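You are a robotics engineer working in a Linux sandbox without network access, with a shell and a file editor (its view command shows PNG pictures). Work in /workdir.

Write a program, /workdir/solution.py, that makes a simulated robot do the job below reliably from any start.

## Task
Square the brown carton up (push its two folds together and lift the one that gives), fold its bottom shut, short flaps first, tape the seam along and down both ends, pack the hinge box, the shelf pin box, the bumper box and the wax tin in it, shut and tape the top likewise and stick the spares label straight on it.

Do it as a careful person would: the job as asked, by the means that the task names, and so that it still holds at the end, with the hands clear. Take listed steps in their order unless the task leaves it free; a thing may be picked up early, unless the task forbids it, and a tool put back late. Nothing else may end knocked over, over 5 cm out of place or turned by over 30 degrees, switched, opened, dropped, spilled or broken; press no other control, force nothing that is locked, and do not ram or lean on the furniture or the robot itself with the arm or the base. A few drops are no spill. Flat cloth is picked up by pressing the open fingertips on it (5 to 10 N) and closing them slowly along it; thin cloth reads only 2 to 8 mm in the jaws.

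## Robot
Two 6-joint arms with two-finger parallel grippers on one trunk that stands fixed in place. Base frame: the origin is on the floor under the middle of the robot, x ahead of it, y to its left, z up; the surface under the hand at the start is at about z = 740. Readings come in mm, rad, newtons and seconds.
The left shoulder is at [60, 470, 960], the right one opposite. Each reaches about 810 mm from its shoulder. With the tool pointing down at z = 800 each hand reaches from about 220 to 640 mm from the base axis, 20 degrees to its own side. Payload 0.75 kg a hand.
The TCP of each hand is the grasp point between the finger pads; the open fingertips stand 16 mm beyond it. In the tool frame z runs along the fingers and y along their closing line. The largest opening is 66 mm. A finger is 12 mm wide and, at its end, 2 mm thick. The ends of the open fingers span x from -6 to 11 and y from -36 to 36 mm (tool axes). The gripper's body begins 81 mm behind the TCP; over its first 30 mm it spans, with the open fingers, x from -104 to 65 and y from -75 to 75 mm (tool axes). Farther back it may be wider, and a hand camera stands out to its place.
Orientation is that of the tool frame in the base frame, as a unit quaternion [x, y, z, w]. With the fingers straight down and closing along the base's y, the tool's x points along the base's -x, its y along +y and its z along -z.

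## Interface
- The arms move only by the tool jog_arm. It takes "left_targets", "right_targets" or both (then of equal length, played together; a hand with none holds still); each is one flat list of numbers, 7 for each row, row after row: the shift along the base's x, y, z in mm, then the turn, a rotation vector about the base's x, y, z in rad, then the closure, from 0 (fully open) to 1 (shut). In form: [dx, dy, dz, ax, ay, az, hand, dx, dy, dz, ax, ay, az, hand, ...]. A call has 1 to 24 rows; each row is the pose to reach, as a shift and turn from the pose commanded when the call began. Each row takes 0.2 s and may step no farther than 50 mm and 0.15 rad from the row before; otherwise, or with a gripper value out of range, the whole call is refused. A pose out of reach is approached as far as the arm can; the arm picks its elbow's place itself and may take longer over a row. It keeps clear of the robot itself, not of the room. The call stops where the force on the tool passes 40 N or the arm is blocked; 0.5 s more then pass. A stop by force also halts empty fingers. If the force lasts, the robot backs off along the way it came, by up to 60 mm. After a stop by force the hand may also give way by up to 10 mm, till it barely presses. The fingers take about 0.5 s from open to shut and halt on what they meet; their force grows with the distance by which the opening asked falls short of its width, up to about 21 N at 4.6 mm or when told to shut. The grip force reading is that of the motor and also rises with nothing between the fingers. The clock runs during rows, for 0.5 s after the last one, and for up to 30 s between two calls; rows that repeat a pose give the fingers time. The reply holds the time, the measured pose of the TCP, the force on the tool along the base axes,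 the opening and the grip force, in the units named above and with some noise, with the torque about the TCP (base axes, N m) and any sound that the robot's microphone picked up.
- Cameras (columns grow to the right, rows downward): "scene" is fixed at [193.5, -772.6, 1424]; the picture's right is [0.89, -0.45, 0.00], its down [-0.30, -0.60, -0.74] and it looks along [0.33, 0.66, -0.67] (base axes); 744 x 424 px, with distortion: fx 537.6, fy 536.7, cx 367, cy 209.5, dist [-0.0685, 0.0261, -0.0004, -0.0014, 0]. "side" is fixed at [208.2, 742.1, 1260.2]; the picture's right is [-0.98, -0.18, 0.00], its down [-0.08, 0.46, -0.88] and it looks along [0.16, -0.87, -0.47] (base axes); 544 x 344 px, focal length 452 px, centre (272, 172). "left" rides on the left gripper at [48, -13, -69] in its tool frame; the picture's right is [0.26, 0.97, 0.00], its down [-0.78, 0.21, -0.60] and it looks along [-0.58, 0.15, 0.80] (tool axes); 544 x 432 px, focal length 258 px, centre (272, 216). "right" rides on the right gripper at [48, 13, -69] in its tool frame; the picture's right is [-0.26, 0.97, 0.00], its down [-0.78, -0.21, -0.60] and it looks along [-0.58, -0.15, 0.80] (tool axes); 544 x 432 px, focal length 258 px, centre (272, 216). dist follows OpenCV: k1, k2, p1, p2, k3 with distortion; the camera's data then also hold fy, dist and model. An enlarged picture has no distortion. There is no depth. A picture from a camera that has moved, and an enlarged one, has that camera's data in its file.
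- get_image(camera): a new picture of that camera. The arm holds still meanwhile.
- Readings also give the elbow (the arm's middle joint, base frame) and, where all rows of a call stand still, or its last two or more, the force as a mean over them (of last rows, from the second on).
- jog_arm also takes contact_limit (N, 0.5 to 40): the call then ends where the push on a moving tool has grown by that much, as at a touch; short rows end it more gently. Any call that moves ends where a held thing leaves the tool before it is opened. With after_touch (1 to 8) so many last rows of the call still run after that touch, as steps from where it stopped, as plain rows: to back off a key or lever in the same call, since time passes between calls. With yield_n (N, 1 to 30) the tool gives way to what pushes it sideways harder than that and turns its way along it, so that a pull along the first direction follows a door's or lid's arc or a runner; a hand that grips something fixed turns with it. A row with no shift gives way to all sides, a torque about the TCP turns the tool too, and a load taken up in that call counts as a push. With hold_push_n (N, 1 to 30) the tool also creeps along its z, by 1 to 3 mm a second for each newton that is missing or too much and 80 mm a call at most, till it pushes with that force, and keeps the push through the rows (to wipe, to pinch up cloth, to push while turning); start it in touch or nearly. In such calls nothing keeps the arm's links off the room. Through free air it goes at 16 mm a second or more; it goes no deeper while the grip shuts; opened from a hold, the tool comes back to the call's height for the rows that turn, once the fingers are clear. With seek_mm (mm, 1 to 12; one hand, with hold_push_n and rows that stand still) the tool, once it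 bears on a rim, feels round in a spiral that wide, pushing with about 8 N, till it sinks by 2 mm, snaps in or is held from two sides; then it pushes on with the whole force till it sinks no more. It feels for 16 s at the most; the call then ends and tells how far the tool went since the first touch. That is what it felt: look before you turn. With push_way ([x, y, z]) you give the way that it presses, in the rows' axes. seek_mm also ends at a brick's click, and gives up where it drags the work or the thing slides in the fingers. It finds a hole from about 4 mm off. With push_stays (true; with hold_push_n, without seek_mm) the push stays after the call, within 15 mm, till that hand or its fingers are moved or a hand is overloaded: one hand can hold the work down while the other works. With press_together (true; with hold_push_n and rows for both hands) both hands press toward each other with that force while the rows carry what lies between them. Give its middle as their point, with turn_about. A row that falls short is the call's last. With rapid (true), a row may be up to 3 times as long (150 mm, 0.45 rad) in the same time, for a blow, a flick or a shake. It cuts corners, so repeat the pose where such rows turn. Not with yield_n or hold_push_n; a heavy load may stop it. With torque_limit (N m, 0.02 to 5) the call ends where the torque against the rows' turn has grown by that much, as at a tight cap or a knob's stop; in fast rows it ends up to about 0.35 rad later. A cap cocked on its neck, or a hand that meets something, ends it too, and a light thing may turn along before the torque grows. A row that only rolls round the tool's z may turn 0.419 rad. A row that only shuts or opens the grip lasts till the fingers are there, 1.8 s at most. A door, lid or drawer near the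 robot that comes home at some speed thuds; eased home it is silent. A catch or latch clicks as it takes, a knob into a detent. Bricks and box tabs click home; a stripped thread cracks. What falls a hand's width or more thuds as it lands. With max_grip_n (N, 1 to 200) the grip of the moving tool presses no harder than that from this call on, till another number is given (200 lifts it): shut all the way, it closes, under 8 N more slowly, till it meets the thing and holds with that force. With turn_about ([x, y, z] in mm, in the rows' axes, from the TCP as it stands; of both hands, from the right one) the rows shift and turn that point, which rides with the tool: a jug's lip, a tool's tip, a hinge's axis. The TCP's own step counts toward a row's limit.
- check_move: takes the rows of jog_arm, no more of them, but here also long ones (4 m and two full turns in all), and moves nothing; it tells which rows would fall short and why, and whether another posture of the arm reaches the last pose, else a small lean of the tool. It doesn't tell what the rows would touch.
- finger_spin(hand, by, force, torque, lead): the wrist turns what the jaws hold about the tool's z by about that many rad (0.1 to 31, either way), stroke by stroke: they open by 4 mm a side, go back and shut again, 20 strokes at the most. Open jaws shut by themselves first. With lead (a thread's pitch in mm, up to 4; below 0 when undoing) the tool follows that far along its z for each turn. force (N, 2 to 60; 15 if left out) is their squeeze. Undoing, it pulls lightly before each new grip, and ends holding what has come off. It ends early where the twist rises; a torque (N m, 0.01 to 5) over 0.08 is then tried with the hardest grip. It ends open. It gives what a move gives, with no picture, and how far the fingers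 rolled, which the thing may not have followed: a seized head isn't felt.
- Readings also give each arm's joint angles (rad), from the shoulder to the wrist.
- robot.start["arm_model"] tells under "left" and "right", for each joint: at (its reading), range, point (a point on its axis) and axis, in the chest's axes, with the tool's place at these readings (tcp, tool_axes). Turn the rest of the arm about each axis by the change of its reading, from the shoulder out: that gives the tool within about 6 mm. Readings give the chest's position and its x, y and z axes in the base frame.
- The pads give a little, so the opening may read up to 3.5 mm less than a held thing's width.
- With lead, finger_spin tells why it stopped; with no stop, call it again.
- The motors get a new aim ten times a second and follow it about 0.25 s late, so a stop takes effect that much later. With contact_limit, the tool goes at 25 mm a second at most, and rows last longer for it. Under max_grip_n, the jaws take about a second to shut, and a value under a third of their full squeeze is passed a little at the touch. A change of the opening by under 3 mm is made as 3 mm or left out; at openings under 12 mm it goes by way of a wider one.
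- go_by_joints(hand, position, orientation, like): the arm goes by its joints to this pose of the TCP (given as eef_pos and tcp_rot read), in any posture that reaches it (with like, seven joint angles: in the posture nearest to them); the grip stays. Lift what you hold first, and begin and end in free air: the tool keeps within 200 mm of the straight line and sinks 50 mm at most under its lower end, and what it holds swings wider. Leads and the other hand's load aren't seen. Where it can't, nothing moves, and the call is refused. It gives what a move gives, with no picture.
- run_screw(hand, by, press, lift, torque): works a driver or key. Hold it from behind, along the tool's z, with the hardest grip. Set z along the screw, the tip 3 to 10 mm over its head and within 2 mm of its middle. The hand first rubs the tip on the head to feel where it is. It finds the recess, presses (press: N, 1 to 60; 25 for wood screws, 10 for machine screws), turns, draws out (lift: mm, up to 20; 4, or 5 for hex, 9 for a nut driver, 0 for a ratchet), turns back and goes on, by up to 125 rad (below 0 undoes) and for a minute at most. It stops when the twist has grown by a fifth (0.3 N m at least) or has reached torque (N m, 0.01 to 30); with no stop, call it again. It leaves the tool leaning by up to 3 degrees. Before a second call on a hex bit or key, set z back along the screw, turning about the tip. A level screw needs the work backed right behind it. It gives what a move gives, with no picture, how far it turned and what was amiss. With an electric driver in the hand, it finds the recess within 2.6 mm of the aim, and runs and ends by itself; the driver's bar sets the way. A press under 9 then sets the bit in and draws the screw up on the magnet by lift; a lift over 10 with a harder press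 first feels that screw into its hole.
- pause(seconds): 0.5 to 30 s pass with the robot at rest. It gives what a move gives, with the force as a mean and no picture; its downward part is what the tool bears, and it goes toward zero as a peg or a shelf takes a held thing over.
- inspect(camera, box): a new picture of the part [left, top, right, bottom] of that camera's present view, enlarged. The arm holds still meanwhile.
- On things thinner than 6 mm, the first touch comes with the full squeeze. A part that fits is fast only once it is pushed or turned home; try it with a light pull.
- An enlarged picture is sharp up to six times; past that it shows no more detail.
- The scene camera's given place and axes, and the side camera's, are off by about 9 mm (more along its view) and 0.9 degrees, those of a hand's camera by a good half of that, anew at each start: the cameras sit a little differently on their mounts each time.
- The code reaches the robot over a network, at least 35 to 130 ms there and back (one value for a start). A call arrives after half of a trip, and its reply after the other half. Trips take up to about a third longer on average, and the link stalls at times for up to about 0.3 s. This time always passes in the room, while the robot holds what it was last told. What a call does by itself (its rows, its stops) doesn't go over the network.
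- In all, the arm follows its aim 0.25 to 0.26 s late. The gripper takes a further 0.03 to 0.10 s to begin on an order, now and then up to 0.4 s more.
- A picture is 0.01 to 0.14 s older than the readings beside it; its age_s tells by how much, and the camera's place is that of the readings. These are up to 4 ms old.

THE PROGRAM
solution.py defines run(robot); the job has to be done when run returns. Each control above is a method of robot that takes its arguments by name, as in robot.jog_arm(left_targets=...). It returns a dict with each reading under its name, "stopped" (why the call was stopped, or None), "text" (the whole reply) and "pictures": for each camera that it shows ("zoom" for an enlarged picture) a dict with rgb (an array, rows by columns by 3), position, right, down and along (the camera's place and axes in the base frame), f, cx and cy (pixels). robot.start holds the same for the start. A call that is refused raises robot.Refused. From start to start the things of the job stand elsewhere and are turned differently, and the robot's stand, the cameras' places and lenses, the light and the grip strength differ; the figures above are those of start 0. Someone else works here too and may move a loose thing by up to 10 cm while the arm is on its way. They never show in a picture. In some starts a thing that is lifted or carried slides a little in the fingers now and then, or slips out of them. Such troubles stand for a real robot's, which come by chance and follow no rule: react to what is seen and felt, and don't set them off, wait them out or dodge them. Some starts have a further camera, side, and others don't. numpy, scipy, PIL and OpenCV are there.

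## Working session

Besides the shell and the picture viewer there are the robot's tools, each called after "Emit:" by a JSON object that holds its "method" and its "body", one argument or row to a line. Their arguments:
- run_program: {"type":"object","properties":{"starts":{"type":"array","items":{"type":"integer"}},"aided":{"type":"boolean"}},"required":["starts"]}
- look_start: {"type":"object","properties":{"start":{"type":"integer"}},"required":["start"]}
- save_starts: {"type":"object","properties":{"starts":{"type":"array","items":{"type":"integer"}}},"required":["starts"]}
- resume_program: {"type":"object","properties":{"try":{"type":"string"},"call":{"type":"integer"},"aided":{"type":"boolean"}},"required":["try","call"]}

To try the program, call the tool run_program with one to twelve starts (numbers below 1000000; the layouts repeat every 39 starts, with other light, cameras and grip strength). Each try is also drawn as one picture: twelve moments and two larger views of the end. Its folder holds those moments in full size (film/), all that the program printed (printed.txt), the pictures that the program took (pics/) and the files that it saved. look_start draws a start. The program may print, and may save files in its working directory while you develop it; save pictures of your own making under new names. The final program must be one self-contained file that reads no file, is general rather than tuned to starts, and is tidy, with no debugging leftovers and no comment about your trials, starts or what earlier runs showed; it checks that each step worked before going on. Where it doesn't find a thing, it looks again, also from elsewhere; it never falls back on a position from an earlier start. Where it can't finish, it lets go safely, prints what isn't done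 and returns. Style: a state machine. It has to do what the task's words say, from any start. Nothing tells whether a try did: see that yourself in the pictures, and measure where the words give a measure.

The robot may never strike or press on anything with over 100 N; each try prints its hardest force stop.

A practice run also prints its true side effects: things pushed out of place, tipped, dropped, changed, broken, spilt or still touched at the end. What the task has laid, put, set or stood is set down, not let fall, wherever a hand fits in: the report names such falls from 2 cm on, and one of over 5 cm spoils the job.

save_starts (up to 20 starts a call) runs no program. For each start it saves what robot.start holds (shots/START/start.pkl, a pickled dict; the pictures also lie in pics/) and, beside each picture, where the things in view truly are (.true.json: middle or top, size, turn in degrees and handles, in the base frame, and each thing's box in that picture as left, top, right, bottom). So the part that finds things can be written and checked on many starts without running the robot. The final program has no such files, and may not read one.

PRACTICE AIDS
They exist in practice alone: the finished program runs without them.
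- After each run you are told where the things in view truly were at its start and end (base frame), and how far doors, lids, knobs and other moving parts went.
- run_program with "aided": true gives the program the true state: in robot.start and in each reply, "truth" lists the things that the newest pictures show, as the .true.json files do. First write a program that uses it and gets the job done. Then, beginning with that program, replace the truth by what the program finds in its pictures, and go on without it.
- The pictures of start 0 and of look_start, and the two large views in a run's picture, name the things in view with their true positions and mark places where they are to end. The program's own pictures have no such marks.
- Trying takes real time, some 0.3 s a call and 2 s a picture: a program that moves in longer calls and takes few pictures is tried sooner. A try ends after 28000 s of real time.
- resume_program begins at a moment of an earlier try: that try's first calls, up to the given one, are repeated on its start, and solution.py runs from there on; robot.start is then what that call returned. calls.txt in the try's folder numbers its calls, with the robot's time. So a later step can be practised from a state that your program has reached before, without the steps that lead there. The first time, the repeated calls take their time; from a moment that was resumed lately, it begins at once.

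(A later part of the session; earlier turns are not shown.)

```bash
cd /workdir; cat dev.py; cat e.py
```

```text
import pickle,time
np.set_printoptions(precision=1,suppress=True,linewidth=220)
L,Rt=LEFT,RIGHT
DRY=False; LOG=[]
def V(*a): return vec(*a)
class Dev(Rig):
    def __init__(s,robot,grips=(0,0),start=0):
        s.truth={}
        super().__init__(robot)
        if start is not None:
            for h,e in pickle.load(open('/workdir/cal/%d.pkl'%start,'rb')).items(): s.arms[h].errors=e
        for h,g in zip(HANDS,grips): s.arms[h].grip=g; s.rebase(s.arms[h])
    def read(s,r):
        if 'truth' in r:
            s.fresh={t['name'] for t in r['truth']}; s.truth.update({t['name']:t for t in r['truth']})
        if r.get('stopped'): print('STOP',r['stopped'][:110])
        for l in r.get('text','').split('\n'):
            if l.startswith('heard'): print('   ',l)
        if 'left_joint angles' in r and not DRY: LOG.append({**{k:v for k,v in r.items() if k!='pictures'},'truth':list(s.truth.values()),'cmd':{h:(a.command,a.slip,a.load) for h,a in getattr(s,'arms',{}).items()},'sent':getattr(s,'sent',None)}); pickle.dump(LOG,open('log.pkl','wb'))
        return super().read(r)
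    def play(s,commands,**o):
        s.sent={h:Q[-1] for h,Q in commands.items()}; r=super().play(commands,**o); s.sent=None; return r
    def pic(s,c): return s.read(s.robot.get_image(camera=c))['pictures'][c]
    def zoom(s,c,box): return s.read(s.robot.inspect(camera=c,box=[int(b) for b in box]))['pictures']['zoom']
    def part(s,n): return s.truth.get('brown carton '+n)
    def state(s,which=''):
        o=[]
        for n,t in sorted(s.truth.items()):
            if n not in s.fresh: continue
            if n=='brown carton': o.append('C%s y%.0f t%.0f'%([int(x) for x in t['centre']],t['yaw'],t['tilt']))
            elif n.startswith('brown carton') and 'now' in t and (n.endswith('left wall') or abs(t['now'])>1.5 and 'flap' in n or n.endswith('right wall') and 'brown carton left wall' not in s.fresh): o.append(''.join(w[0] if w!='bottom' else 'B' for w in n.split()[2:])+f"={t['now']:.0f}")
        return ' '.join(o)
    def pr(s,tag='',hs=HANDS,extra=''):
        print(tag,*['%s%s F%s'%(h[0],(s.pose(h)[0]).round().astype(int).tolist(),s.force(h).round().astype(int).tolist()) for h in hs],s.state(),extra)
    def walls(s):
        l,r=V(*s.part('left wall')['centre']),V(*s.part('right wall')['centre'])
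        if l[1]<r[1]: l,r=r,l
        return (l+r)/2,rz(heading(l-r)-90)
def lean(back,beta):
    z=-(np.cos(np.radians(beta))*EZ+np.sin(np.radians(beta))*back); return frame(z,np.cross(-EZ,back))
def gunR(th,yaw=0): return rz(yaw)@rx(-th)@np.column_stack([-EZ,-EY,-EX])
ROLLER=V(141.5,-50.5,0)
def gunstate(b):
    t=b.truth.get('red tape gun')
    if t is None or 'red tape gun' not in b.fresh: return 'gun?'
    p,R=b.pose(Rt); d=R.T@(V(*t['centre'])-p)
    return 'gun%s y%.0f t%.0f in tool %s piv %.1f'%(t['centre'],t['yaw'],t['tilt'],d.round(),np.degrees(np.arctan2(d[2],-d[0])))
FL=rz(180)@DOWN
def gunhold(b):
    "gun frame in the tool frame, from the truth"
    t=b.truth['red tape gun']; p,R=b.pose(Rt); F=FL.T
    d=R.T@(V(*t['centre'])-p); g=np.degrees(np.arctan2(d[2],d[0]))
    best=min(np.arange(-60,120,.25),key=lambda a:abs(np.degrees(np.arccos((R@F@ry(a))[2,2]))-t['tilt'])+.2*abs(a-g))
    return d,F@ry(best),best
def gunpose(hold,roller,Rg):
    d,M=hold[:2]; R=Rg@M.T
    return roller-R@(d+M@ROLLER),R
def roller(b,hold):
    p,R=b.pose(Rt); return p+R@(hold[0]+hold[1]@ROLLER)
SEQ={'left': [[0.75, 0.19, 1.22, 0.4, 1.49, 0.61], [-0.1, 0.23, 2.28, 1.41, 1.31, -0.13], [0.34, 0.32, 1.9, 1.64, 0.67, 1.56], [1.36, -0.31, 2.4, -0.98, 0.89, 0.16], [1.35, 0.79, 0.96, -0.97, 0.92, 2.54], [1.0, 0.91, 0.7, -0.27, 0.77, 1.64], [1.32, 0.79, 0.99, -0.76, 1.37, 0.74], [0.8, 0.68, 0.88, -0.1, 1.52, -0.93], [1.6, 0.86, 0.84, -1.1, 1.68, -2.26], [0.53, 0.13, 1.25, 0.3, 1.77, 0.52]], 'right': [[0.34, -0.04, 1.48, 0.4, 1.7, 0.28], [-0.42, 0.42, 1.91, 1.5, 1.22, 1.64], [0.16, -0.16, 2.52, 1.86, 0.82, 0.3], [0.66, -0.15, 2.5, 1.8, 0.48, -0.72], [0.64, 0.06, 2.13, 0.64, 0.36, -1.66], [1.14, 0.82, 0.76, -0.55, 1.58, 0.76], [1.31, 0.86, 0.92, -1.05, 1.89, -0.25], [1.28, 0.84, 0.9, -1.21,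 1.63, -2.04], [1.03, 0.83, 0.79, -0.67, 1.3, -2.56], [-0.06, -0.06, 1.47, 0.05, 1.88, -0.06]]}

def run(robot):
    b=Dev(robot,start=None); D=[]
    PARK=V(0,-.1,1.5,0,1.75,0)
    b.sweep({h:PARK for h in HANDS})
    for h in HANDS:
        for q in SEQ[h]:
            b.sweep({h:V(*q)}); c=b.pic(h); D.append((h,b.arms[h].q.copy(),c))
        b.sweep({h:PARK})
    pickle.dump((D,list(b.truth.values()),robot.start),open('cal.pkl','wb'))
```

```bash
cd /workdir; ls runs | tr '\n' ' '; for n in 043 046 064 047 048; do echo "=== $n"; sed -n '/^def run/,$p' runs/${n}_start0/solution.py; done
```

```text
003_start11 004_start0 005_start0 006_start0 007_start0 008_start0 009_start0 010_start0 011_start0 012_start0 013_start0 014_start0 015_start0 016_start0 017_start0 018_start0 019_start0 020_start0 021_start0 022_start0 023_start0 024_start0 025_start0 026_start0 027_start0 028_start0 029_start0 030_start0 031_start0 032_start0 033_start0 034_start0 035_start0 036_start0 037_start0 038_start0 039_start0 040_start0 041_start0 042_start0 043_start0 044_start0 045_start0 046_start0 047_start0 048_start0 049_start0 050_start0 051_start0 052_start0 053_start0 054_start0 055_start0 056_start0 057_start0 058_start0 059_start0 060_start0 061_start0 062_start0 063_start0 064_start0 065_start0 066_start0 067_start0 068_start0 069_start0 070_start0 071_start0 072_start0 073_start0 074_start0 075_start0 076_start0 077_start0 078_start0 079_start0 080_start0 080_start1 080_start17 080_start31 080_start7 080_start9 === 043
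def run(robot):
    b=Dev(robot,(.2,.2)); A=b.arms[Rt]
    c,Y=b.walls(); c2=V(375,-100,876); Y2=rz(0)
    G=frame(rz(25)@EX,-EZ); g=V(-115,0,86.5)
    def hold(c,Y,phi,back=0): M=Y@ry(phi); return c+M@(g-back*EX),M@G
    way=[hold(c,Y,0,45),hold(c,Y,0),hold(c+V(-5,5,40),Y,10),hold((c+c2)/2*V(1,1,0)+V(0,0,930),Y,45),hold(c2+V(0,0,35),Y2,80),hold(c2+V(0,0,15),Y2,90),hold(c2,Y2,90),hold(c2,Y2,90,50)]
    m,Q=A.plan([blend(a,e,k/5) for a,e in zip(way,way[1:]) for k in range(6)]); print(m,Q[0],Q[-1])
    b.move({h:[(b.pose(h)[0]+V(0,SIDE[h]*40,150 if h==L else 30),b.pose(h)[1])] for h in HANDS})
    A.grip=.3
    up=(way[0][0]+V(-10,0,110),way[0][1])
    b.sweep({Rt:A.track([up],Q[0])[0],L:b.arms[L].solutions(V(330,300,1050),DOWN)[0]})
    b.place({Rt:way[0]}); b.pr('pre'); b.place({Rt:way[1]}); b.pr('in')
    b.grip({Rt:1}); b.pr('grip',extra=b.opening(Rt)); A.load=V(0,0,1.2)
    for w in way[2:-1]: b.move({Rt:[w]},step=15); b.pr('',[Rt],extra=b.opening(Rt))
    A.load=ZERO; b.grip({Rt:.5}); b.move({Rt:[way[-1]]}); b.pr('out')
    b.pic('scene'); b.pic('side')
=== 046
def run(robot):
    b=Dev(robot,(.85,.85))
    c,Y=b.walls()
    def fold(h,a,r=50,off=0):
        s=SIDE[h]; t=np.radians(a); beta=np.interp(a,[0,90,140,175],[50,35,18,0 if h==Rt else 15])
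        R=Y@rx(-s*beta)@rz(-s*90)@DOWN
        p=c+Y@V(0,s*(122-r*np.sin(t)+(3+off)*np.cos(t)),46+r*np.cos(t)+(3+off)*np.sin(t))
        return p-R@V(10,0,16),R
    def arc(a0,a1,step=15,hs=HANDS):
        n=int(np.ceil(abs(a1-a0)/step)); b.move({h:[fold(h,a) for a in np.linspace(a0,a1,n+1)[1:]] for h in hs},step=12,free=False); b.pr(a1)
    arc(40,150); b.read(robot.pause(seconds=15)); arc(150,50); b.read(robot.pause(seconds=5)); b.pr('later')
    for i in range(2): arc(50,150); arc(150,50)
    arc(50,160); arc(160,170); arc(170,185); arc(185,50)
=== 064
def run(robot):
    b=Dev(robot,(.2,.5))
    c,Y=b.walls()
    def fold(h,a,r=50,off=0):
        s=SIDE[h]; t=np.radians(a); beta=np.interp(a,[0,90,140],[50,35,22])
        R=Y@rx(-s*beta)@rz(-s*90)@DOWN
        p=c+Y@V(0,s*(122-r*np.sin(t)+(3+off)*np.cos(t)),46+r*np.cos(t)+(3+off)*np.sin(t))
        return p-R@V(np.interp(a,[20,60],[-6,10]),0,16),R
    b.move({Rt:[(b.pose(Rt)[0]+V(0,-30,30),b.pose(Rt)[1])]})
    G={}
    for h in HANDS:
        m,Q=b.arms[h].plan([fold(h,a) for a in range(-20,150,10)]); b.arms[h].grip=.85
        p,R=fold(h,0,off=40); G[h]=b.arms[h].track([(p+V(0,0,80),R)],Q[0])[0]
    b.sweep(G); b.place({h:fold(h,0,off=12) for h in HANDS}); b.pr('at')
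    def arc(a0,a1,step=15):
        n=int(np.ceil(abs(a1-a0)/step)); b.move({h:[fold(h,a) for a in np.linspace(a0,a1,n+1)[1:]] for h in HANDS},step=12,free=False); b.pr(a1,[])
    def wait(t): b.read(robot.pause(seconds=t)); b.pr('w%d'%t,[])
    arc(0,133); arc(133,45)
    for t in (10,20,30):
        arc(45,133); wait(t); arc(133,45)
    arc(45,133); wait(30); wait(30); arc(133,45); wait(30)
=== 047
def run(robot):
    b=Dev(robot,(.85,.85))
    c,Y=b.walls(); N={L:-1,Rt:1}
    def fold(h,a,off=0,dy=0):
        s=SIDE[h]; t=np.radians(a); r=np.interp(a,[0,60,90],[74,70,62]); g=np.radians(np.interp(a,[0,45,90],[28,20,8]))
        R=lean(Y@V(N[h]*np.sin(g),s*np.cos(g),0),55)
        p=c+Y@V(N[h]*(87-r*np.sin(t)+(2+off+5*np.cos(t))*np.cos(t)),dy,50.5+r*np.cos(t)+(2+off)*np.sin(t))
        return p-R@V(np.interp(a,[20,60],[3,10]),0,16),R
    b.move({h:[(b.pose(h)[0]+V(0,SIDE[h]*30,70),b.pose(h)[1])] for h in HANDS})
    G={}
    for h in HANDS:
        m,Q=b.arms[h].plan([fold(h,a) for a in range(0,100,10)]); print(h,m,Q[0],Q[-1],fold(h,0)[1][:,0])
        p,R=fold(h,0,off=15,dy=SIDE[h]*20); G[h]=b.arms[h].track([(p+V(0,0,70),R)],Q[0])[0]
    b.sweep(G); b.place({h:fold(h,0,off=12) for h in HANDS}); b.pr('at')
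    def arc(a0,a1,step=15):
        n=int(np.ceil(abs(a1-a0)/step)); b.move({h:[fold(h,a) for a in np.linspace(a0,a1,n+1)[1:]] for h in HANDS},step=12,free=False); b.pr(a1)
    for a in range(0,90,15): arc(a,a+15)
    b.pic('scene'); b.pic('side'); b.pic(L); b.pic(Rt)
=== 048
def run(robot):
    b=Dev(robot,(.85,.85))
    c,Y=b.walls()
    def tip(h,x,y,z,g=0):
        R=lean(Y@V(np.sin(np.radians(g)),SIDE[h]*np.cos(np.radians(g)),0),55)
        return c+Y@V(x,y,z)-R@V(10,0,16),R
    b.move({L:[tip(L,-25,40,54)],Rt:[tip(Rt,30,-30,49)]},step=12,free=False); b.pr('apart')
    b.arms[L].grip=0
    b.move({L:[tip(L,0,60,54)]},step=8,free=False); b.pr('open')
    b.move({L:[tip(L,0,70,50)]},step=8,free=False); b.pr('down')
    b.move({Rt:[tip(Rt,30,-80,130)]}); b.pr('off')
    print(b.truth.get('red tape gun'))
    b.pic('scene'); b.pic('side')
```

```bash
cd /workdir; for n in 063 067 074 076 078 079; do echo "=== $n"; sed -n '/^def run/,$p' runs/${n}_start0/solution.py; done; cat off.py; cat lr.sh; cat mont.py
```

```text
=== 063
def run(robot):
    b=Dev(robot,(0,.85)); A=b.arms[Rt]
    c=V(357,-111,928.5); Y=rz(0)
    G=rz(10); H=V(474,-529,769)+G@V(-52,-17,0); T=G@FL
    A.grip=0
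    b.move({Rt:[(b.pose(Rt)[0]+V(0,-60,30),b.pose(Rt)[1])]})
    b.sweep({Rt:A.solutions(H+V(0,0,180),T)[0]}); print(A.q)
    b.place({Rt:(H+V(0,0,60),T)}); b.place({Rt:(H+V(0,0,-3),T)})
    b.grip({Rt:1}); b.pr('grip',[Rt],b.opening(Rt)); A.load=V(0,0,3)
    b.pic(Rt); b.pic(L)
    b.move({Rt:[(H+G@V(20,0,120),T),(H+G@V(20,0,240),T)]},step=20)
    P=V(400,-480,1120)
    b.move({Rt:[(P,T)]}); print(gunhold(b)[0::2]); b.pic(Rt)
    b.move({Rt:[(P,rz(a)@FL) for a in (70,130,180)]}); Hd=gunhold(b); print(Hd[0::2])
    if DRY: Hd=(V(33,-18,58),FL.T@ry(60),60)
    b.place({Rt:gunpose(Hd,c+V(0,-150,40),gunR(-10))}); print(gunhold(b)[0::2],A.q)
    b.pic(Rt); b.pic(L); b.pic('scene')
=== 067
def run(robot):
    b=Dev(robot,(0,1)); A=b.arms[Rt]; A.load=V(0,0,3); b.rebase(A)
    c=V(357,-111,928.5); Y=rz(0)
    H=gunhold(b) if not DRY else (V(57,-18,40),FL.T@ry(49.5),49.5)
    def tip(h,x,y,z):
        R=lean(Y@V(0,SIDE[h],0),55); return c+Y@V(x,y,z)-R@V(10,0,16),R
    def at(y,z,th=0): return gunpose(H,c+Y@V(0,y,z),Y@gunR(th))
    def pr(t): DRY or print(t,(Y.T@(roller(b,H)-c)).round(),b.force(Rt).round(),b.opening(Rt),gunhold(b)[0].round(),b.force(L).round(),b.pose(L)[0].round(),b.state()[:16])
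    def rip(): return 'heard: rip' in b.reply.get('text','')
    b.move({L:[tip(L,0,50,0)]},step=10,forces={L:V(0,0,-4)}); b.move({L:[tip(L,0,50,0)]},forces={L:V(0,-3,-25)}); pr('anchor')
    th=-78
    b.move({Rt:[at(-190,20,-45),at(-170,-62,th)]},step=20); b.place({Rt:at(-145,-62,th)}); pr('pre')
    b.move({Rt:[at(-145,-54,th)]},step=4); pr('base')
    for F in (4,6,8,10,12):
        b.move({Rt:[at(-134,-58,th),at(-134,-46,th)]},step=4,forces={Rt:V(0,F,0)}); pr(F)
        if rip(): break
    for z in (-30,-10): b.move({Rt:[at(-134,z,th)]},step=6,forces={Rt:V(0,F,0)}); pr(z)
    b.move({Rt:[at(-150,-5,th),at(-140,28,-45),at(-112,28,-15)]},step=15); pr('over')
    for F in (1,2,3,4,5,6):
        b.move({Rt:[at(-116,9,-15),at(-106,9,-15)]},step=4,forces={Rt:V(0,0,-F)}); pr(F)
        if rip(): break
    b.move({Rt:[at(20,9,-15)]},step=8,forces={Rt:V(0,0,-6)}); pr('run')
    b.move({Rt:[at(20,40,-15),at(-20,140,-15)]},step=20); pr('up')
    b.move({Rt:[at(-200,100,-15)]}); b.move({L:[tip(L,0,100,70)]}); pr('off')
    # put back
    G=rz(10); O=V(474,-529,769); NOSE=V(153.5,-50.5,-29)
    def home(pitch,lift=0):
        Rg=G@ry(pitch); R=Rg@H[1].T; return O+G@NOSE+V(0,0,lift)-R@(H[0]+H[1]@NOSE),R
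    P=V(400,-480,1120)
    b.move({Rt:[(P,rz(a)@FL) for a in (180,130,70,10)]})
    g=lambda: DRY or print(b.truth['red tape gun']['centre'],b.truth['red tape gun']['yaw'],b.truth['red tape gun']['tilt'],b.force(Rt).round(),b.pose(Rt)[0].round())
    b.move({Rt:[home(H[2],60),home(H[2],0)]},step=20); g()
    T=G@FL; grip=O+G@V(-52,-17,-3); N=O+G@NOSE
    for k in (.75,.5,.25,0):
        b.move({Rt:[(N+G@ry(H[2]*k)@G.T@(grip-N),T)]},step=20,free=False); g()
    A.load=ZERO; b.grip({Rt:0}); g(); b.move({Rt:[(grip+V(0,0,150),T)]}); g()
    b.pic('scene')
=== 074
def run(robot):
    b=Dev(robot,(0,0))
    c=V(353,-111,928.5); S=V(370,-130,928.5)
    RR={L:lean(rz(-4)@EY,50),Rt:lean(rz(8)@-EY,50)}
    def push(h,c,a,half,d,out=0,up=0):
        M=rz(a); s=SIDE[h]; R=RR[h]
        return c+M@V(-s*(half+out+np.interp(a,[-45,0],[0,8])),s*d,-22+up)-R@V(-3,0,16),R
    for h in HANDS: b.arms[h].grip=1
    for half,d in ((89,90),(124,60)):
        if half<100:
            G={}
            for h in HANDS:
                m,Q=b.arms[h].plan([push(h,c,-a,124,60) for a in range(0,91,10)]); print(m,Q[0],Q[-1])
                G[h]=b.arms[h].track([push(h,c,0,half,d,20,90)],Q[0])[0]
            b.sweep(G)
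        else:
            b.move({h:[(b.pose(h)[0]+V(0,0,60),RR[h]),push(h,c,0,half,d,20,60)] for h in HANDS})
        b.place({h:push(h,c,0,half,d,18) for h in HANDS})
        b.move({h:[push(h,c+(S-c)*a/90,-a,half,d) for a in range(0,91,10)] for h in HANDS},step=12); b.pr('pushed'); print(b.walls()[0])
        c=S
        b.move({h:[push(h,c,-90,half,d,20)] for h in HANDS},step=10); b.pr('back')
    b.move({h:[(b.pose(h)[0]+V(0,SIDE[h]*30,90),b.pose(h)[1])] for h in HANDS})
    b.pic('scene'); c,Y=b.walls(); print(c,heading(Y[:,0]))
    # roll
    def grasp(h,c,phi,out):
        M=Y@ry(phi); back=V(0,SIDE[h],0); R=M@ry(-45)@lean(back,60)
        return c+M@(back*(124+out))-R@V(2,0,16),R
    G={}
    for h in HANDS:
        m,Q=b.arms[h].plan([grasp(h,c,a,0) for a in range(0,91,10)]); print(h,round(m,2),Q[0],Q[-1]); b.arms[h].grip=0
        p,R=grasp(h,c,0,30); G[h]=b.arms[h].track([(p+V(0,0,90),R)],Q[0])[0]
    b.sweep(G); b.place({h:grasp(h,c,0,15) for h in HANDS})
    F=lambda f,up=0:{h:[Y@V(0,-SIDE[h]*k,up) for k in f] for h in HANDS}
    b.move({h:[grasp(h,c,0,0)]*4 for h in HANDS},step=6,forces=F([0,0,3,6,9])); b.pr('in')
    E=V(440,-150,0)
    def centre(phi,lift):
        k=phi/90; t=np.radians(phi); p=c+(E-c)*k; p[2]=740+89*np.sin(t)+136*np.cos(t)+lift; return p
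    for phis in ((0,10,20),(30,45),(60,75),(90,)):
        b.move({h:[grasp(h,centre(a,12),a,0) for a in phis] for h in HANDS},step=15,forces=F([9]*(len(phis)+1),.6)); b.pr(phis[-1])
    b.move({h:[grasp(h,centre(90,-2),90,0)] for h in HANDS},step=6,forces=F([9,9])); b.pr('down')
    b.move({h:[grasp(h,centre(90,-2),90,o) for o in (0,0,0,0,3,8,25)] for h in HANDS},step=6,forces=F([9,6.5,4,2,0,0,0,0])); b.pr('out')
    b.move({h:[(b.pose(h)[0]+V(0,SIDE[h]*30,120),b.pose(h)[1])] for h in HANDS})
    b.pic('scene'); print(b.walls())
=== 076
def run(robot):
    b=Dev(robot,(0,0))
    c=V(353,-111,876); Y=rz(0); E=V(385,-130,0)
    F=lambda f,up=0:{h:[Y@V(0,-SIDE[h]*k,up) for k in f] for h in HANDS}
    def height(phi):
        t=np.radians(phi); return 740+89*np.sin(t)+(136 if phi<90 else -52.5)*np.cos(t)
    for p0,mid,off in ((0,45,V(-30,0,0)),(90,170,V(-20,0,-27))):
        def grasp(h,c,phi,out):
            M=Y@ry(phi); back=V(0,SIDE[h],0); R=M@ry(-mid)@lean(back,76)
            return c+M@(off+back*(124+out))-R@V(-6,0,16),R
        def centre(phi,lift):
            p=c+(E-c)*(phi-p0)/90; p[2]=height(phi)+lift; return p
        G={}
        for h in HANDS:
            m,Q=b.arms[h].plan([grasp(h,centre(a,0),a,0) for a in range(p0,p0+91,10)]); print(h,round(m,2),Q[0],Q[-1])
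            p,R=grasp(h,c,p0,30); G[h]=b.arms[h].track([(p+V(0,0,60),R)],Q[0])[0]
        if p0==0: b.sweep(G)
        b.place({h:grasp(h,c,p0,14) for h in HANDS})
        b.move({h:[grasp(h,c,p0,0)]*4 for h in HANDS},step=6,forces=F([0,0,3,6,9])); b.pr('in')
        A=range(p0,p0+91,10)
        b.move({h:[grasp(h,centre(a,14),a,0) for a in A] for h in HANDS},step=15,forces=F([9]*(len(A)+1),.6)); b.pr(A[-1])
        a=p0+90
        b.move({h:[grasp(h,centre(a,-2),a,0)] for h in HANDS},step=6,forces=F([9,9])); b.pr('down')
        b.move({h:[grasp(h,centre(a,-2),a,o) for o in (0,0,0,0,3,8,22)] for h in HANDS},step=6,forces=F([9,6.5,4,2,0,0,0,0])); b.pr('out')
        c=centre(a,0); print(c,b.walls()[0])
    b.pic('scene'); b.pic('side')
    b.move({h:[(b.pose(h)[0]+V(0,SIDE[h]*30,120),b.pose(h)[1])] for h in HANDS})
    print(b.walls())
=== 078
def run(robot):
    b=Dev(robot,(0,0)); A=b.arms[L]
    E=V(548,142,815)
    def at(p,beta,az=180,flip=1):
        back=rz(az)@EX; R=lean(back,beta)@rz(90*flip); return p-R@V(2,0,16),R
    def pr(t): b.pr(t,[L],[b.opening(L),b.truth.get('spares label')])
    A.grip=.55
    b.place({L:at(E+V(-25,0,6),72)}); b.place({L:at(E+V(13,0,-1),72)},within=1.5); pr('in')
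    b.grip({L:1}); pr('grip'); b.zoom('side',[30,150,220,290])
    b.move({L:[at(E+V(0,0,25),72)]},step=6); pr('up'); b.zoom('side',[30,150,220,290])
    b.move({L:[at(E+V(-20,0,70),72)]},step=10); pr('up'); 
    b.move({L:[at(E+V(-50,0,170),72)]},step=20); pr('up'); b.pic('side'); b.pic(L)
=== 079
def run(robot):
    b=Dev(robot,(1,0)); A=b.arms[L]
    c=V(353,-111,928.5); T=c+V(-43,0,0)
    def at(p,beta,az=90,flip=1):
        back=rz(az)@EX; R=lean(back,beta)@rz(90*flip); return p-R@V(2,0,16),R
    def pr(t):
        l=b.truth.get('spares label'); b.pr(t,HANDS,[b.opening(L),l['centre'],l['yaw'],l['tilt'],l['foot_top_z']])
    def arc(a): t=np.radians(a); return at(T+V(0,-57+101*np.cos(t),101*np.sin(t)+3),70)
    m,Q=A.plan([arc(36),arc(0)]); print(m,Q)
    RR=lean(-EY,30)
    tip=lambda x,y,z:(T+V(x,y,z)-RR@V(10,0,16),RR)
    b.arms[Rt].grip=.5
    b.sweep({Rt:b.arms[Rt].plan([tip(0,-130,80)])[1][0]})
    b.move({L:[(V(450,100,1060),b.pose(L)[1])]}); b.sweep({L:A.track([(arc(36)[0]+V(0,0,70),arc(36)[1])],Q[0])[0]}); b.place({L:(arc(36)[0]+V(0,0,15),arc(36)[1])}); pr('above')
    b.move({L:[arc(36),arc(25)]},step=6); pr(25)
    b.move({L:[arc(12),arc(0)]},step=6); pr(0); b.zoom('scene',[180,100,400,240])
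    b.place({Rt:tip(0,-40,15)})
    b.move({Rt:[tip(0,-40,0),tip(0,-35,0)]},step=5,forces={Rt:[ZERO,V(0,0,-3),V(0,0,-6)]}); pr('press')
    b.move({Rt:[tip(0,5,0)]},step=8,forces={Rt:V(0,0,-6)}); pr('wipe')
    b.grip({L:.8}); pr('open'); b.zoom('scene',[180,100,400,240])
    p,R=arc(0); b.move({L:[(p+V(0,30,3),R)]},step=6); pr('out'); b.zoom('scene',[180,100,400,240])
    b.move({L:[(p+V(0,120,80),R)]}); pr('away')
    b.move({Rt:[tip(0,52,0)]},step=8,forces={Rt:V(0,0,-6)}); pr('wipe')
    b.move({Rt:[tip(0,52,30),tip(0,-200,100)]}); pr('end'); b.zoom('scene',[180,100,400,240]); b.pic('side')
# offline loader: all of src as one namespace
import glob,pickle,time,sys,os
exec('\n'.join(open(f).read() for f in sorted(glob.glob('/workdir/src/*.py'))))
from PIL import Image
np.set_printoptions(precision=1,suppress=True,linewidth=220)
def calset(s,run='080'):
    D,T,S=pickle.load(open(f'/workdir/runs/{run}_start{s}/cal.pkl','rb'))
    arms={h:Arm(h) for h in HANDS}; views=[]
    for h,q,c in D: arms[h].q=q; views.append(View(arms[h],c,66))
    return arms,views,{t['name']:t for t in T},S
def sheet(ims,cols,out='/workdir/v/a.png',scale=1):
    ims=[cv2.resize(np.ascontiguousarray(i),None,fx=scale,fy=scale,interpolation=cv2.INTER_AREA) for i in ims]
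    ims=[np.dstack([i]*3) if i.ndim==2 else i for i in ims]
    ims+=[ims[0]*0]*(-len(ims)%cols)
    Image.fromarray(np.vstack([np.hstack(ims[k:k+cols]) for k in range(0,len(ims),cols)]).astype(np.uint8)).save(out)
SETS=(0,1,7,9,17,31)
def calibrated(s):
    arms,views,T,S=calset(s); x=pickle.load(open(f'/workdir/v/x{s}.pkl','rb'))[0]
    for h,e in zip(HANDS,x.reshape(2,18)): arms[h].errors=e
    for v in views: v.settle()
    for h in HANDS: arms[h].table_tone=table_tone([v for v in views if v.arm.hand==h])
    return arms,views,T,S

PAL={'table':(120,200,170),'card':(170,120,70),'tape':(255,140,0),'blue':(0,0,255),'red':(255,0,0),'green':(0,130,0),'yellow':(255,255,0),'white':(255,255,255),'dark':(70,70,70)}
def classes(v):
    v.evidence(('card',)); return (sum(v.shares[k].astype(np.float32)[...,None]*PAL[k] for k in PAL)*v.lit[...,None]).clip(0,255).astype(np.uint8)
def over(v,solids,im=None,col=(255,0,255)):
    im=v.rgb.copy() if im is None else im
    for o in v.outlines(solids): cv2.polylines(im,[o],True,col,1,cv2.LINE_AA,shift=4)
    return im
#!/bin/bash
# montage of the pictures of the last run: lr.sh cols scale [glob]
d=$(ls -d runs/* | sort -V | tail -1)
python3 mont.py v/a.png ${1:-3} ${2:-1} $(ls $d/pics/${3:-*}.png | grep -v '/000_')
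echo $d
import sys
from PIL import Image, ImageDraw
def mont(files,out,cols,scale=1.0,labels=None):
    ims=[Image.open(f).convert('RGB') for f in files]
    ims=[i.resize((int(i.width*scale),int(i.height*scale)),Image.LANCZOS) for i in ims]
    w=max(i.width for i in ims);h=max(i.height for i in ims)
    rows=(len(ims)+cols-1)//cols
    M=Image.new('RGB',(w*cols,h*rows))
    d=ImageDraw.Draw(M)
    for k,i in enumerate(ims):
        M.paste(i,((k%cols)*w,(k//cols)*h))
        t=labels[k] if labels else files[k][-28:]
        d.rectangle([(k%cols)*w,(k//cols)*h,(k%cols)*w+7*len(t),(k//cols)*h+12],fill=(0,0,0))
        d.text(((k%cols)*w+2,(k//cols)*h),t,fill=(255,255,0))
    M.save(out)
if __name__=='__main__':
    mont(sys.argv[4:],sys.argv[1],int(sys.argv[2]),float(sys.argv[3]))
```

View /workdir/start0/pics/000_scene.png

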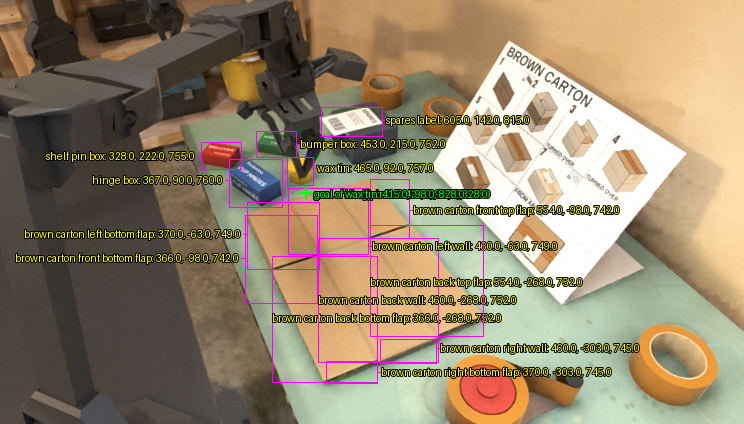

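```bash
cd /workdir; cat t.py; echo ------; cat t2.py; echo -----; cat lay.py; echo ----; cat lay2.py; echo; echo ---; cat dry.py; ls -t v | head -30
```

```text
from off import *
PRIOR=np.tile(np.r_[[.012]*3,[.05]*3,[2.5]*3,[.009]*3,[4.]*3,[.012]*3],2)
def solve(views,P,U,levels=(20,20,10,10,5,5,3,2,2,1,1,1,.7,.7)):
    rays=views[0].rays(U); x=np.zeros(36); hand=[HANDS.index(v.arm.hand) for v in views]
    def sights(x):
        e=(x*PRIOR).reshape(2,18); at,axes=map(np.array,zip(*[v.placed(e[k]) for v,k in zip(views,hand)]))
        return at[P],np.einsum('nkij,nkj->nki',axes[P],rays)
    def res(x):
        at,d=sights(x); t=at[:,1]-at[:,0]
        return 258*(np.cross(d[:,0],d[:,1])*t).sum(1)/np.linalg.norm(np.cross(t[:,None],d),axis=(1,2))
    for s in levels:
        r=res(x); J=np.array([res(x+1e-4*d)-r for d in np.eye(36)])/1e-4; w=1/(1+(r/s)**2)**2/s**2*.5
        H=J*w@J.T+np.eye(36); x=x-np.linalg.solve(H,J@(w*r)+x)
    r=res(x); at,d=sights(x)
    Pm=np.eye(3)-d[...,None]*d[...,None,:]; X=np.linalg.solve(Pm.sum(1)+1e-9*np.eye(3),np.einsum('nkij,nkj->ni',Pm,at)[...,None])[...,0]
    return x,r,X,np.arccos((d[:,0]*d[:,1]).sum(1))
if __name__=='__main__':
  ims=[]
  for k,s in enumerate(SETS):
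    arms,views,T,S=calset(s); P,U=pickle.load(open(f'v/m{s}.pkl','rb')); t=time.time()
    x,r,X,ang=solve(views,P,U); print(s,round(time.time()-t,1),np.median(np.abs(r)).round(2),(np.abs(r)<1).mean().round(2)); print(x.reshape(2,18))
    pickle.dump((x*PRIOR,r,X,ang),open(f'v/x{s}.pkl','wb'))
    ok=(np.abs(r)<1)&(ang>.25); col=np.array([views[p[0]].rgb[int(u[0,1]),int(u[0,0])] for p,u in zip(P,U)])
    a=np.full((280,700,3),255,np.uint8); b=a.copy()
    for z in range(720,830,10): cv2.line(b,(0,(830-z)*5//2),(700,(830-z)*5//2),(255,0,0) if z==740 else (220,220,220))
    for p,c in zip(X[ok],col[ok].tolist()):
        cv2.circle(a,(int((500-p[1])*.5),int((800-p[0])*.45)),1,c,-1); cv2.circle(b,(int((500-p[1])*.5),int((830-p[2])*2.5)),1,c,-1)
    ims+=[a,b]
  sheet(ims,2)
------
from off import *
print(lean(EY,30).round(2)); back=EY; beta=30
z=-(np.cos(np.radians(beta))*EZ+np.sin(np.radians(beta))*back); print(frame(z,np.cross(-EZ,back)).round(2))
-----
import json,glob,numpy as np,cv2,pickle
def things(s):
    T={}
    for f in glob.glob(f'shots/{s}/pics/*.true.json'):
        for t in json.load(open(f))['things']:
            T.setdefault((t['name'],tuple(t.get('centre',[0]))),t)
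    return list(T.values())
if __name__=='__main__':
    S=.2; W,H=270,150
    M=np.full((H*7,W*6,3),255,np.uint8)
    for s in range(39):
        im=np.full((H,W,3),255,np.uint8)
        def px(x,y): return (int((520-y)*S),int((880-x)*S))
        def rect(c,l,w,yaw,col):
            a=np.radians(yaw);u=np.array([np.cos(a),np.sin(a)]);v=np.array([-u[1],u[0]])
            cv2.polylines(im,[np.array([px(*(np.array(c[:2])+i*l/2*u+j*w/2*v)) for i,j in((1,1),(1,-1),(-1,-1),(-1,1))])],True,col,1)
        cv2.line(im,px(130,0),px(880,0),(220,220,220)); cv2.line(im,px(400,520),px(400,-830),(220,220,220))
        for y in (470,-470): cv2.circle(im,px(60,y),int(600*S),(255,220,200))
        for t in things(s):
            n=t['name']
            if n=='brown carton':
                a=np.radians(t['yaw']); rect(np.array(t['centre'][:2])+85*np.array([np.cos(a),np.sin(a)]),410,274,t['yaw'],(30,100,160))
            elif 'size' in t and 'centre' in t and not n.startswith('brown'):
                col={'hinge box':(255,0,0),'shelf pin box':(0,0,255),'bumper box':(0,160,0),'wax tin':(0,200,220),'red tape gun':(160,0,160),'spares label':(0,0,0)}.get(n,(150,150,150))
                rect(t['centre'],*t['size'][:2],t['yaw'],col)
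        cv2.putText(im,str(s),(3,12),0,.45,(0,0,0)); cv2.rectangle(im,(0,0),(W-1,H-1),(0,0,0))
        M[s//6*H:s//6*H+H,s%6*W:s%6*W+W]=im
    cv2.imwrite('v/a.png',M)
----
import sys,glob
from ana import *
from lay import things
S=.27; X0,X1,Y0,Y1=150,900,-800,500
def top(s):
    fs=[glob.glob(f'shots/{s}/pics/*{n}.json') for n in ('scene','side')]
    Yg,Xg=np.meshgrid(np.arange(Y1,Y0,-1/S),np.arange(X1,X0,-1/S))
    out=None
    for f in fs:
        if not f: continue
        c=load(f[0]); u=projd(c,np.stack([Xg.ravel(),Yg.ravel(),np.full(Xg.size,742)],1)).astype(np.float32)
        im=cv2.remap(cv2.GaussianBlur(c['rgb'],(0,0),.8),u[:,0].reshape(Xg.shape)-.5,u[:,1].reshape(Xg.shape)-.5,cv2.INTER_LINEAR)
        out=im if out is None else np.where((out.max(2)<70)[...,None]&(im.max(2)>0)[...,None],im,out)
    im=np.ascontiguousarray(out[:,:,::-1])
    def px(x,y): return (int((Y1-y)*S),int((X1-x)*S))
    def rect(c,l,w,yaw,col):
        a=np.radians(yaw);u=np.array([np.cos(a),np.sin(a)]);v=np.array([-u[1],u[0]])
        cv2.polylines(im,[np.array([px(*(np.array(c[:2])+i*l/2*u+j*w/2*v)) for i,j in((1,1),(1,-1),(-1,-1),(-1,1))])],True,col,1)
    for t in things(s):
        n=t['name']
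        if n=='brown carton':
            a=np.radians(t['yaw']); rect(np.array(t['centre'][:2])+85*np.array([np.cos(a),np.sin(a)]),410,274,t['yaw'],(0,0,0))
        elif 'size' in t and 'centre' in t and not n.startswith('brown'): rect(t['centre'],*t['size'][:2],t['yaw'],(255,0,255))
    cv2.circle(im,px(385,-90),int(165*S),(255,255,255)); cv2.line(im,px(150,0),px(900,0),(255,255,255))
    cv2.putText(im,str(s),(3,14),0,.55,(0,255,255),2); return im
a,b=int(sys.argv[1]),int(sys.argv[2])
I=[top(s) for s in range(a,b)]
while len(I)%5: I.append(I[0]*0)
cv2.imwrite('v/a.png',np.vstack([np.hstack(I[i:i+5]) for i in range(0,len(I),5)]))

---
# dry.py RUN [index from end]: run solution.py with ideal kinematics from a logged state
import sys,glob,pickle
g={}; exec(open('solution.py').read(),g); g['DRY']=True
f=glob.glob('runs/%s*/**/log.pkl'%sys.argv[1],recursive=True)[0]
st=pickle.load(open(f,'rb'))[int(sys.argv[2]) if len(sys.argv)>2 else -1]
class Fake:
    start=st
    def pause(s,**k): return {}
D=g['Dev']
def follow(s,tracks,forces=None,free=True,rest=1,**o):
    for h,Q in tracks.items():
        a=s.arms[h]; m=a.margin(Q)
        if m<0.1: print('   margin',h,round(m,2),Q[-1])
        a.q=g['np'].array(Q[-1]); a.goal=a.command=a.q
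D.follow=follow; D.play=lambda s,*a,**k:None; D.pic=D.zoom=lambda s,*a:None
if len(sys.argv)<4: D.pr=lambda *a,**k:None
g['run'](Fake()); print('dry ok')
a.png
b.png
x31.pkl
x17.pkl
x9.pkl
x7.pkl
x1.pkl
x0.pkl
m31.pkl
m17.pkl
m9.pkl
m7.pkl
m1.pkl
m0.pkl
post.pkl
ba.pkl
sfm.pkl
m.png
t5.png
t4.png
t3.png
t2.png
t1.png
t0.png
```

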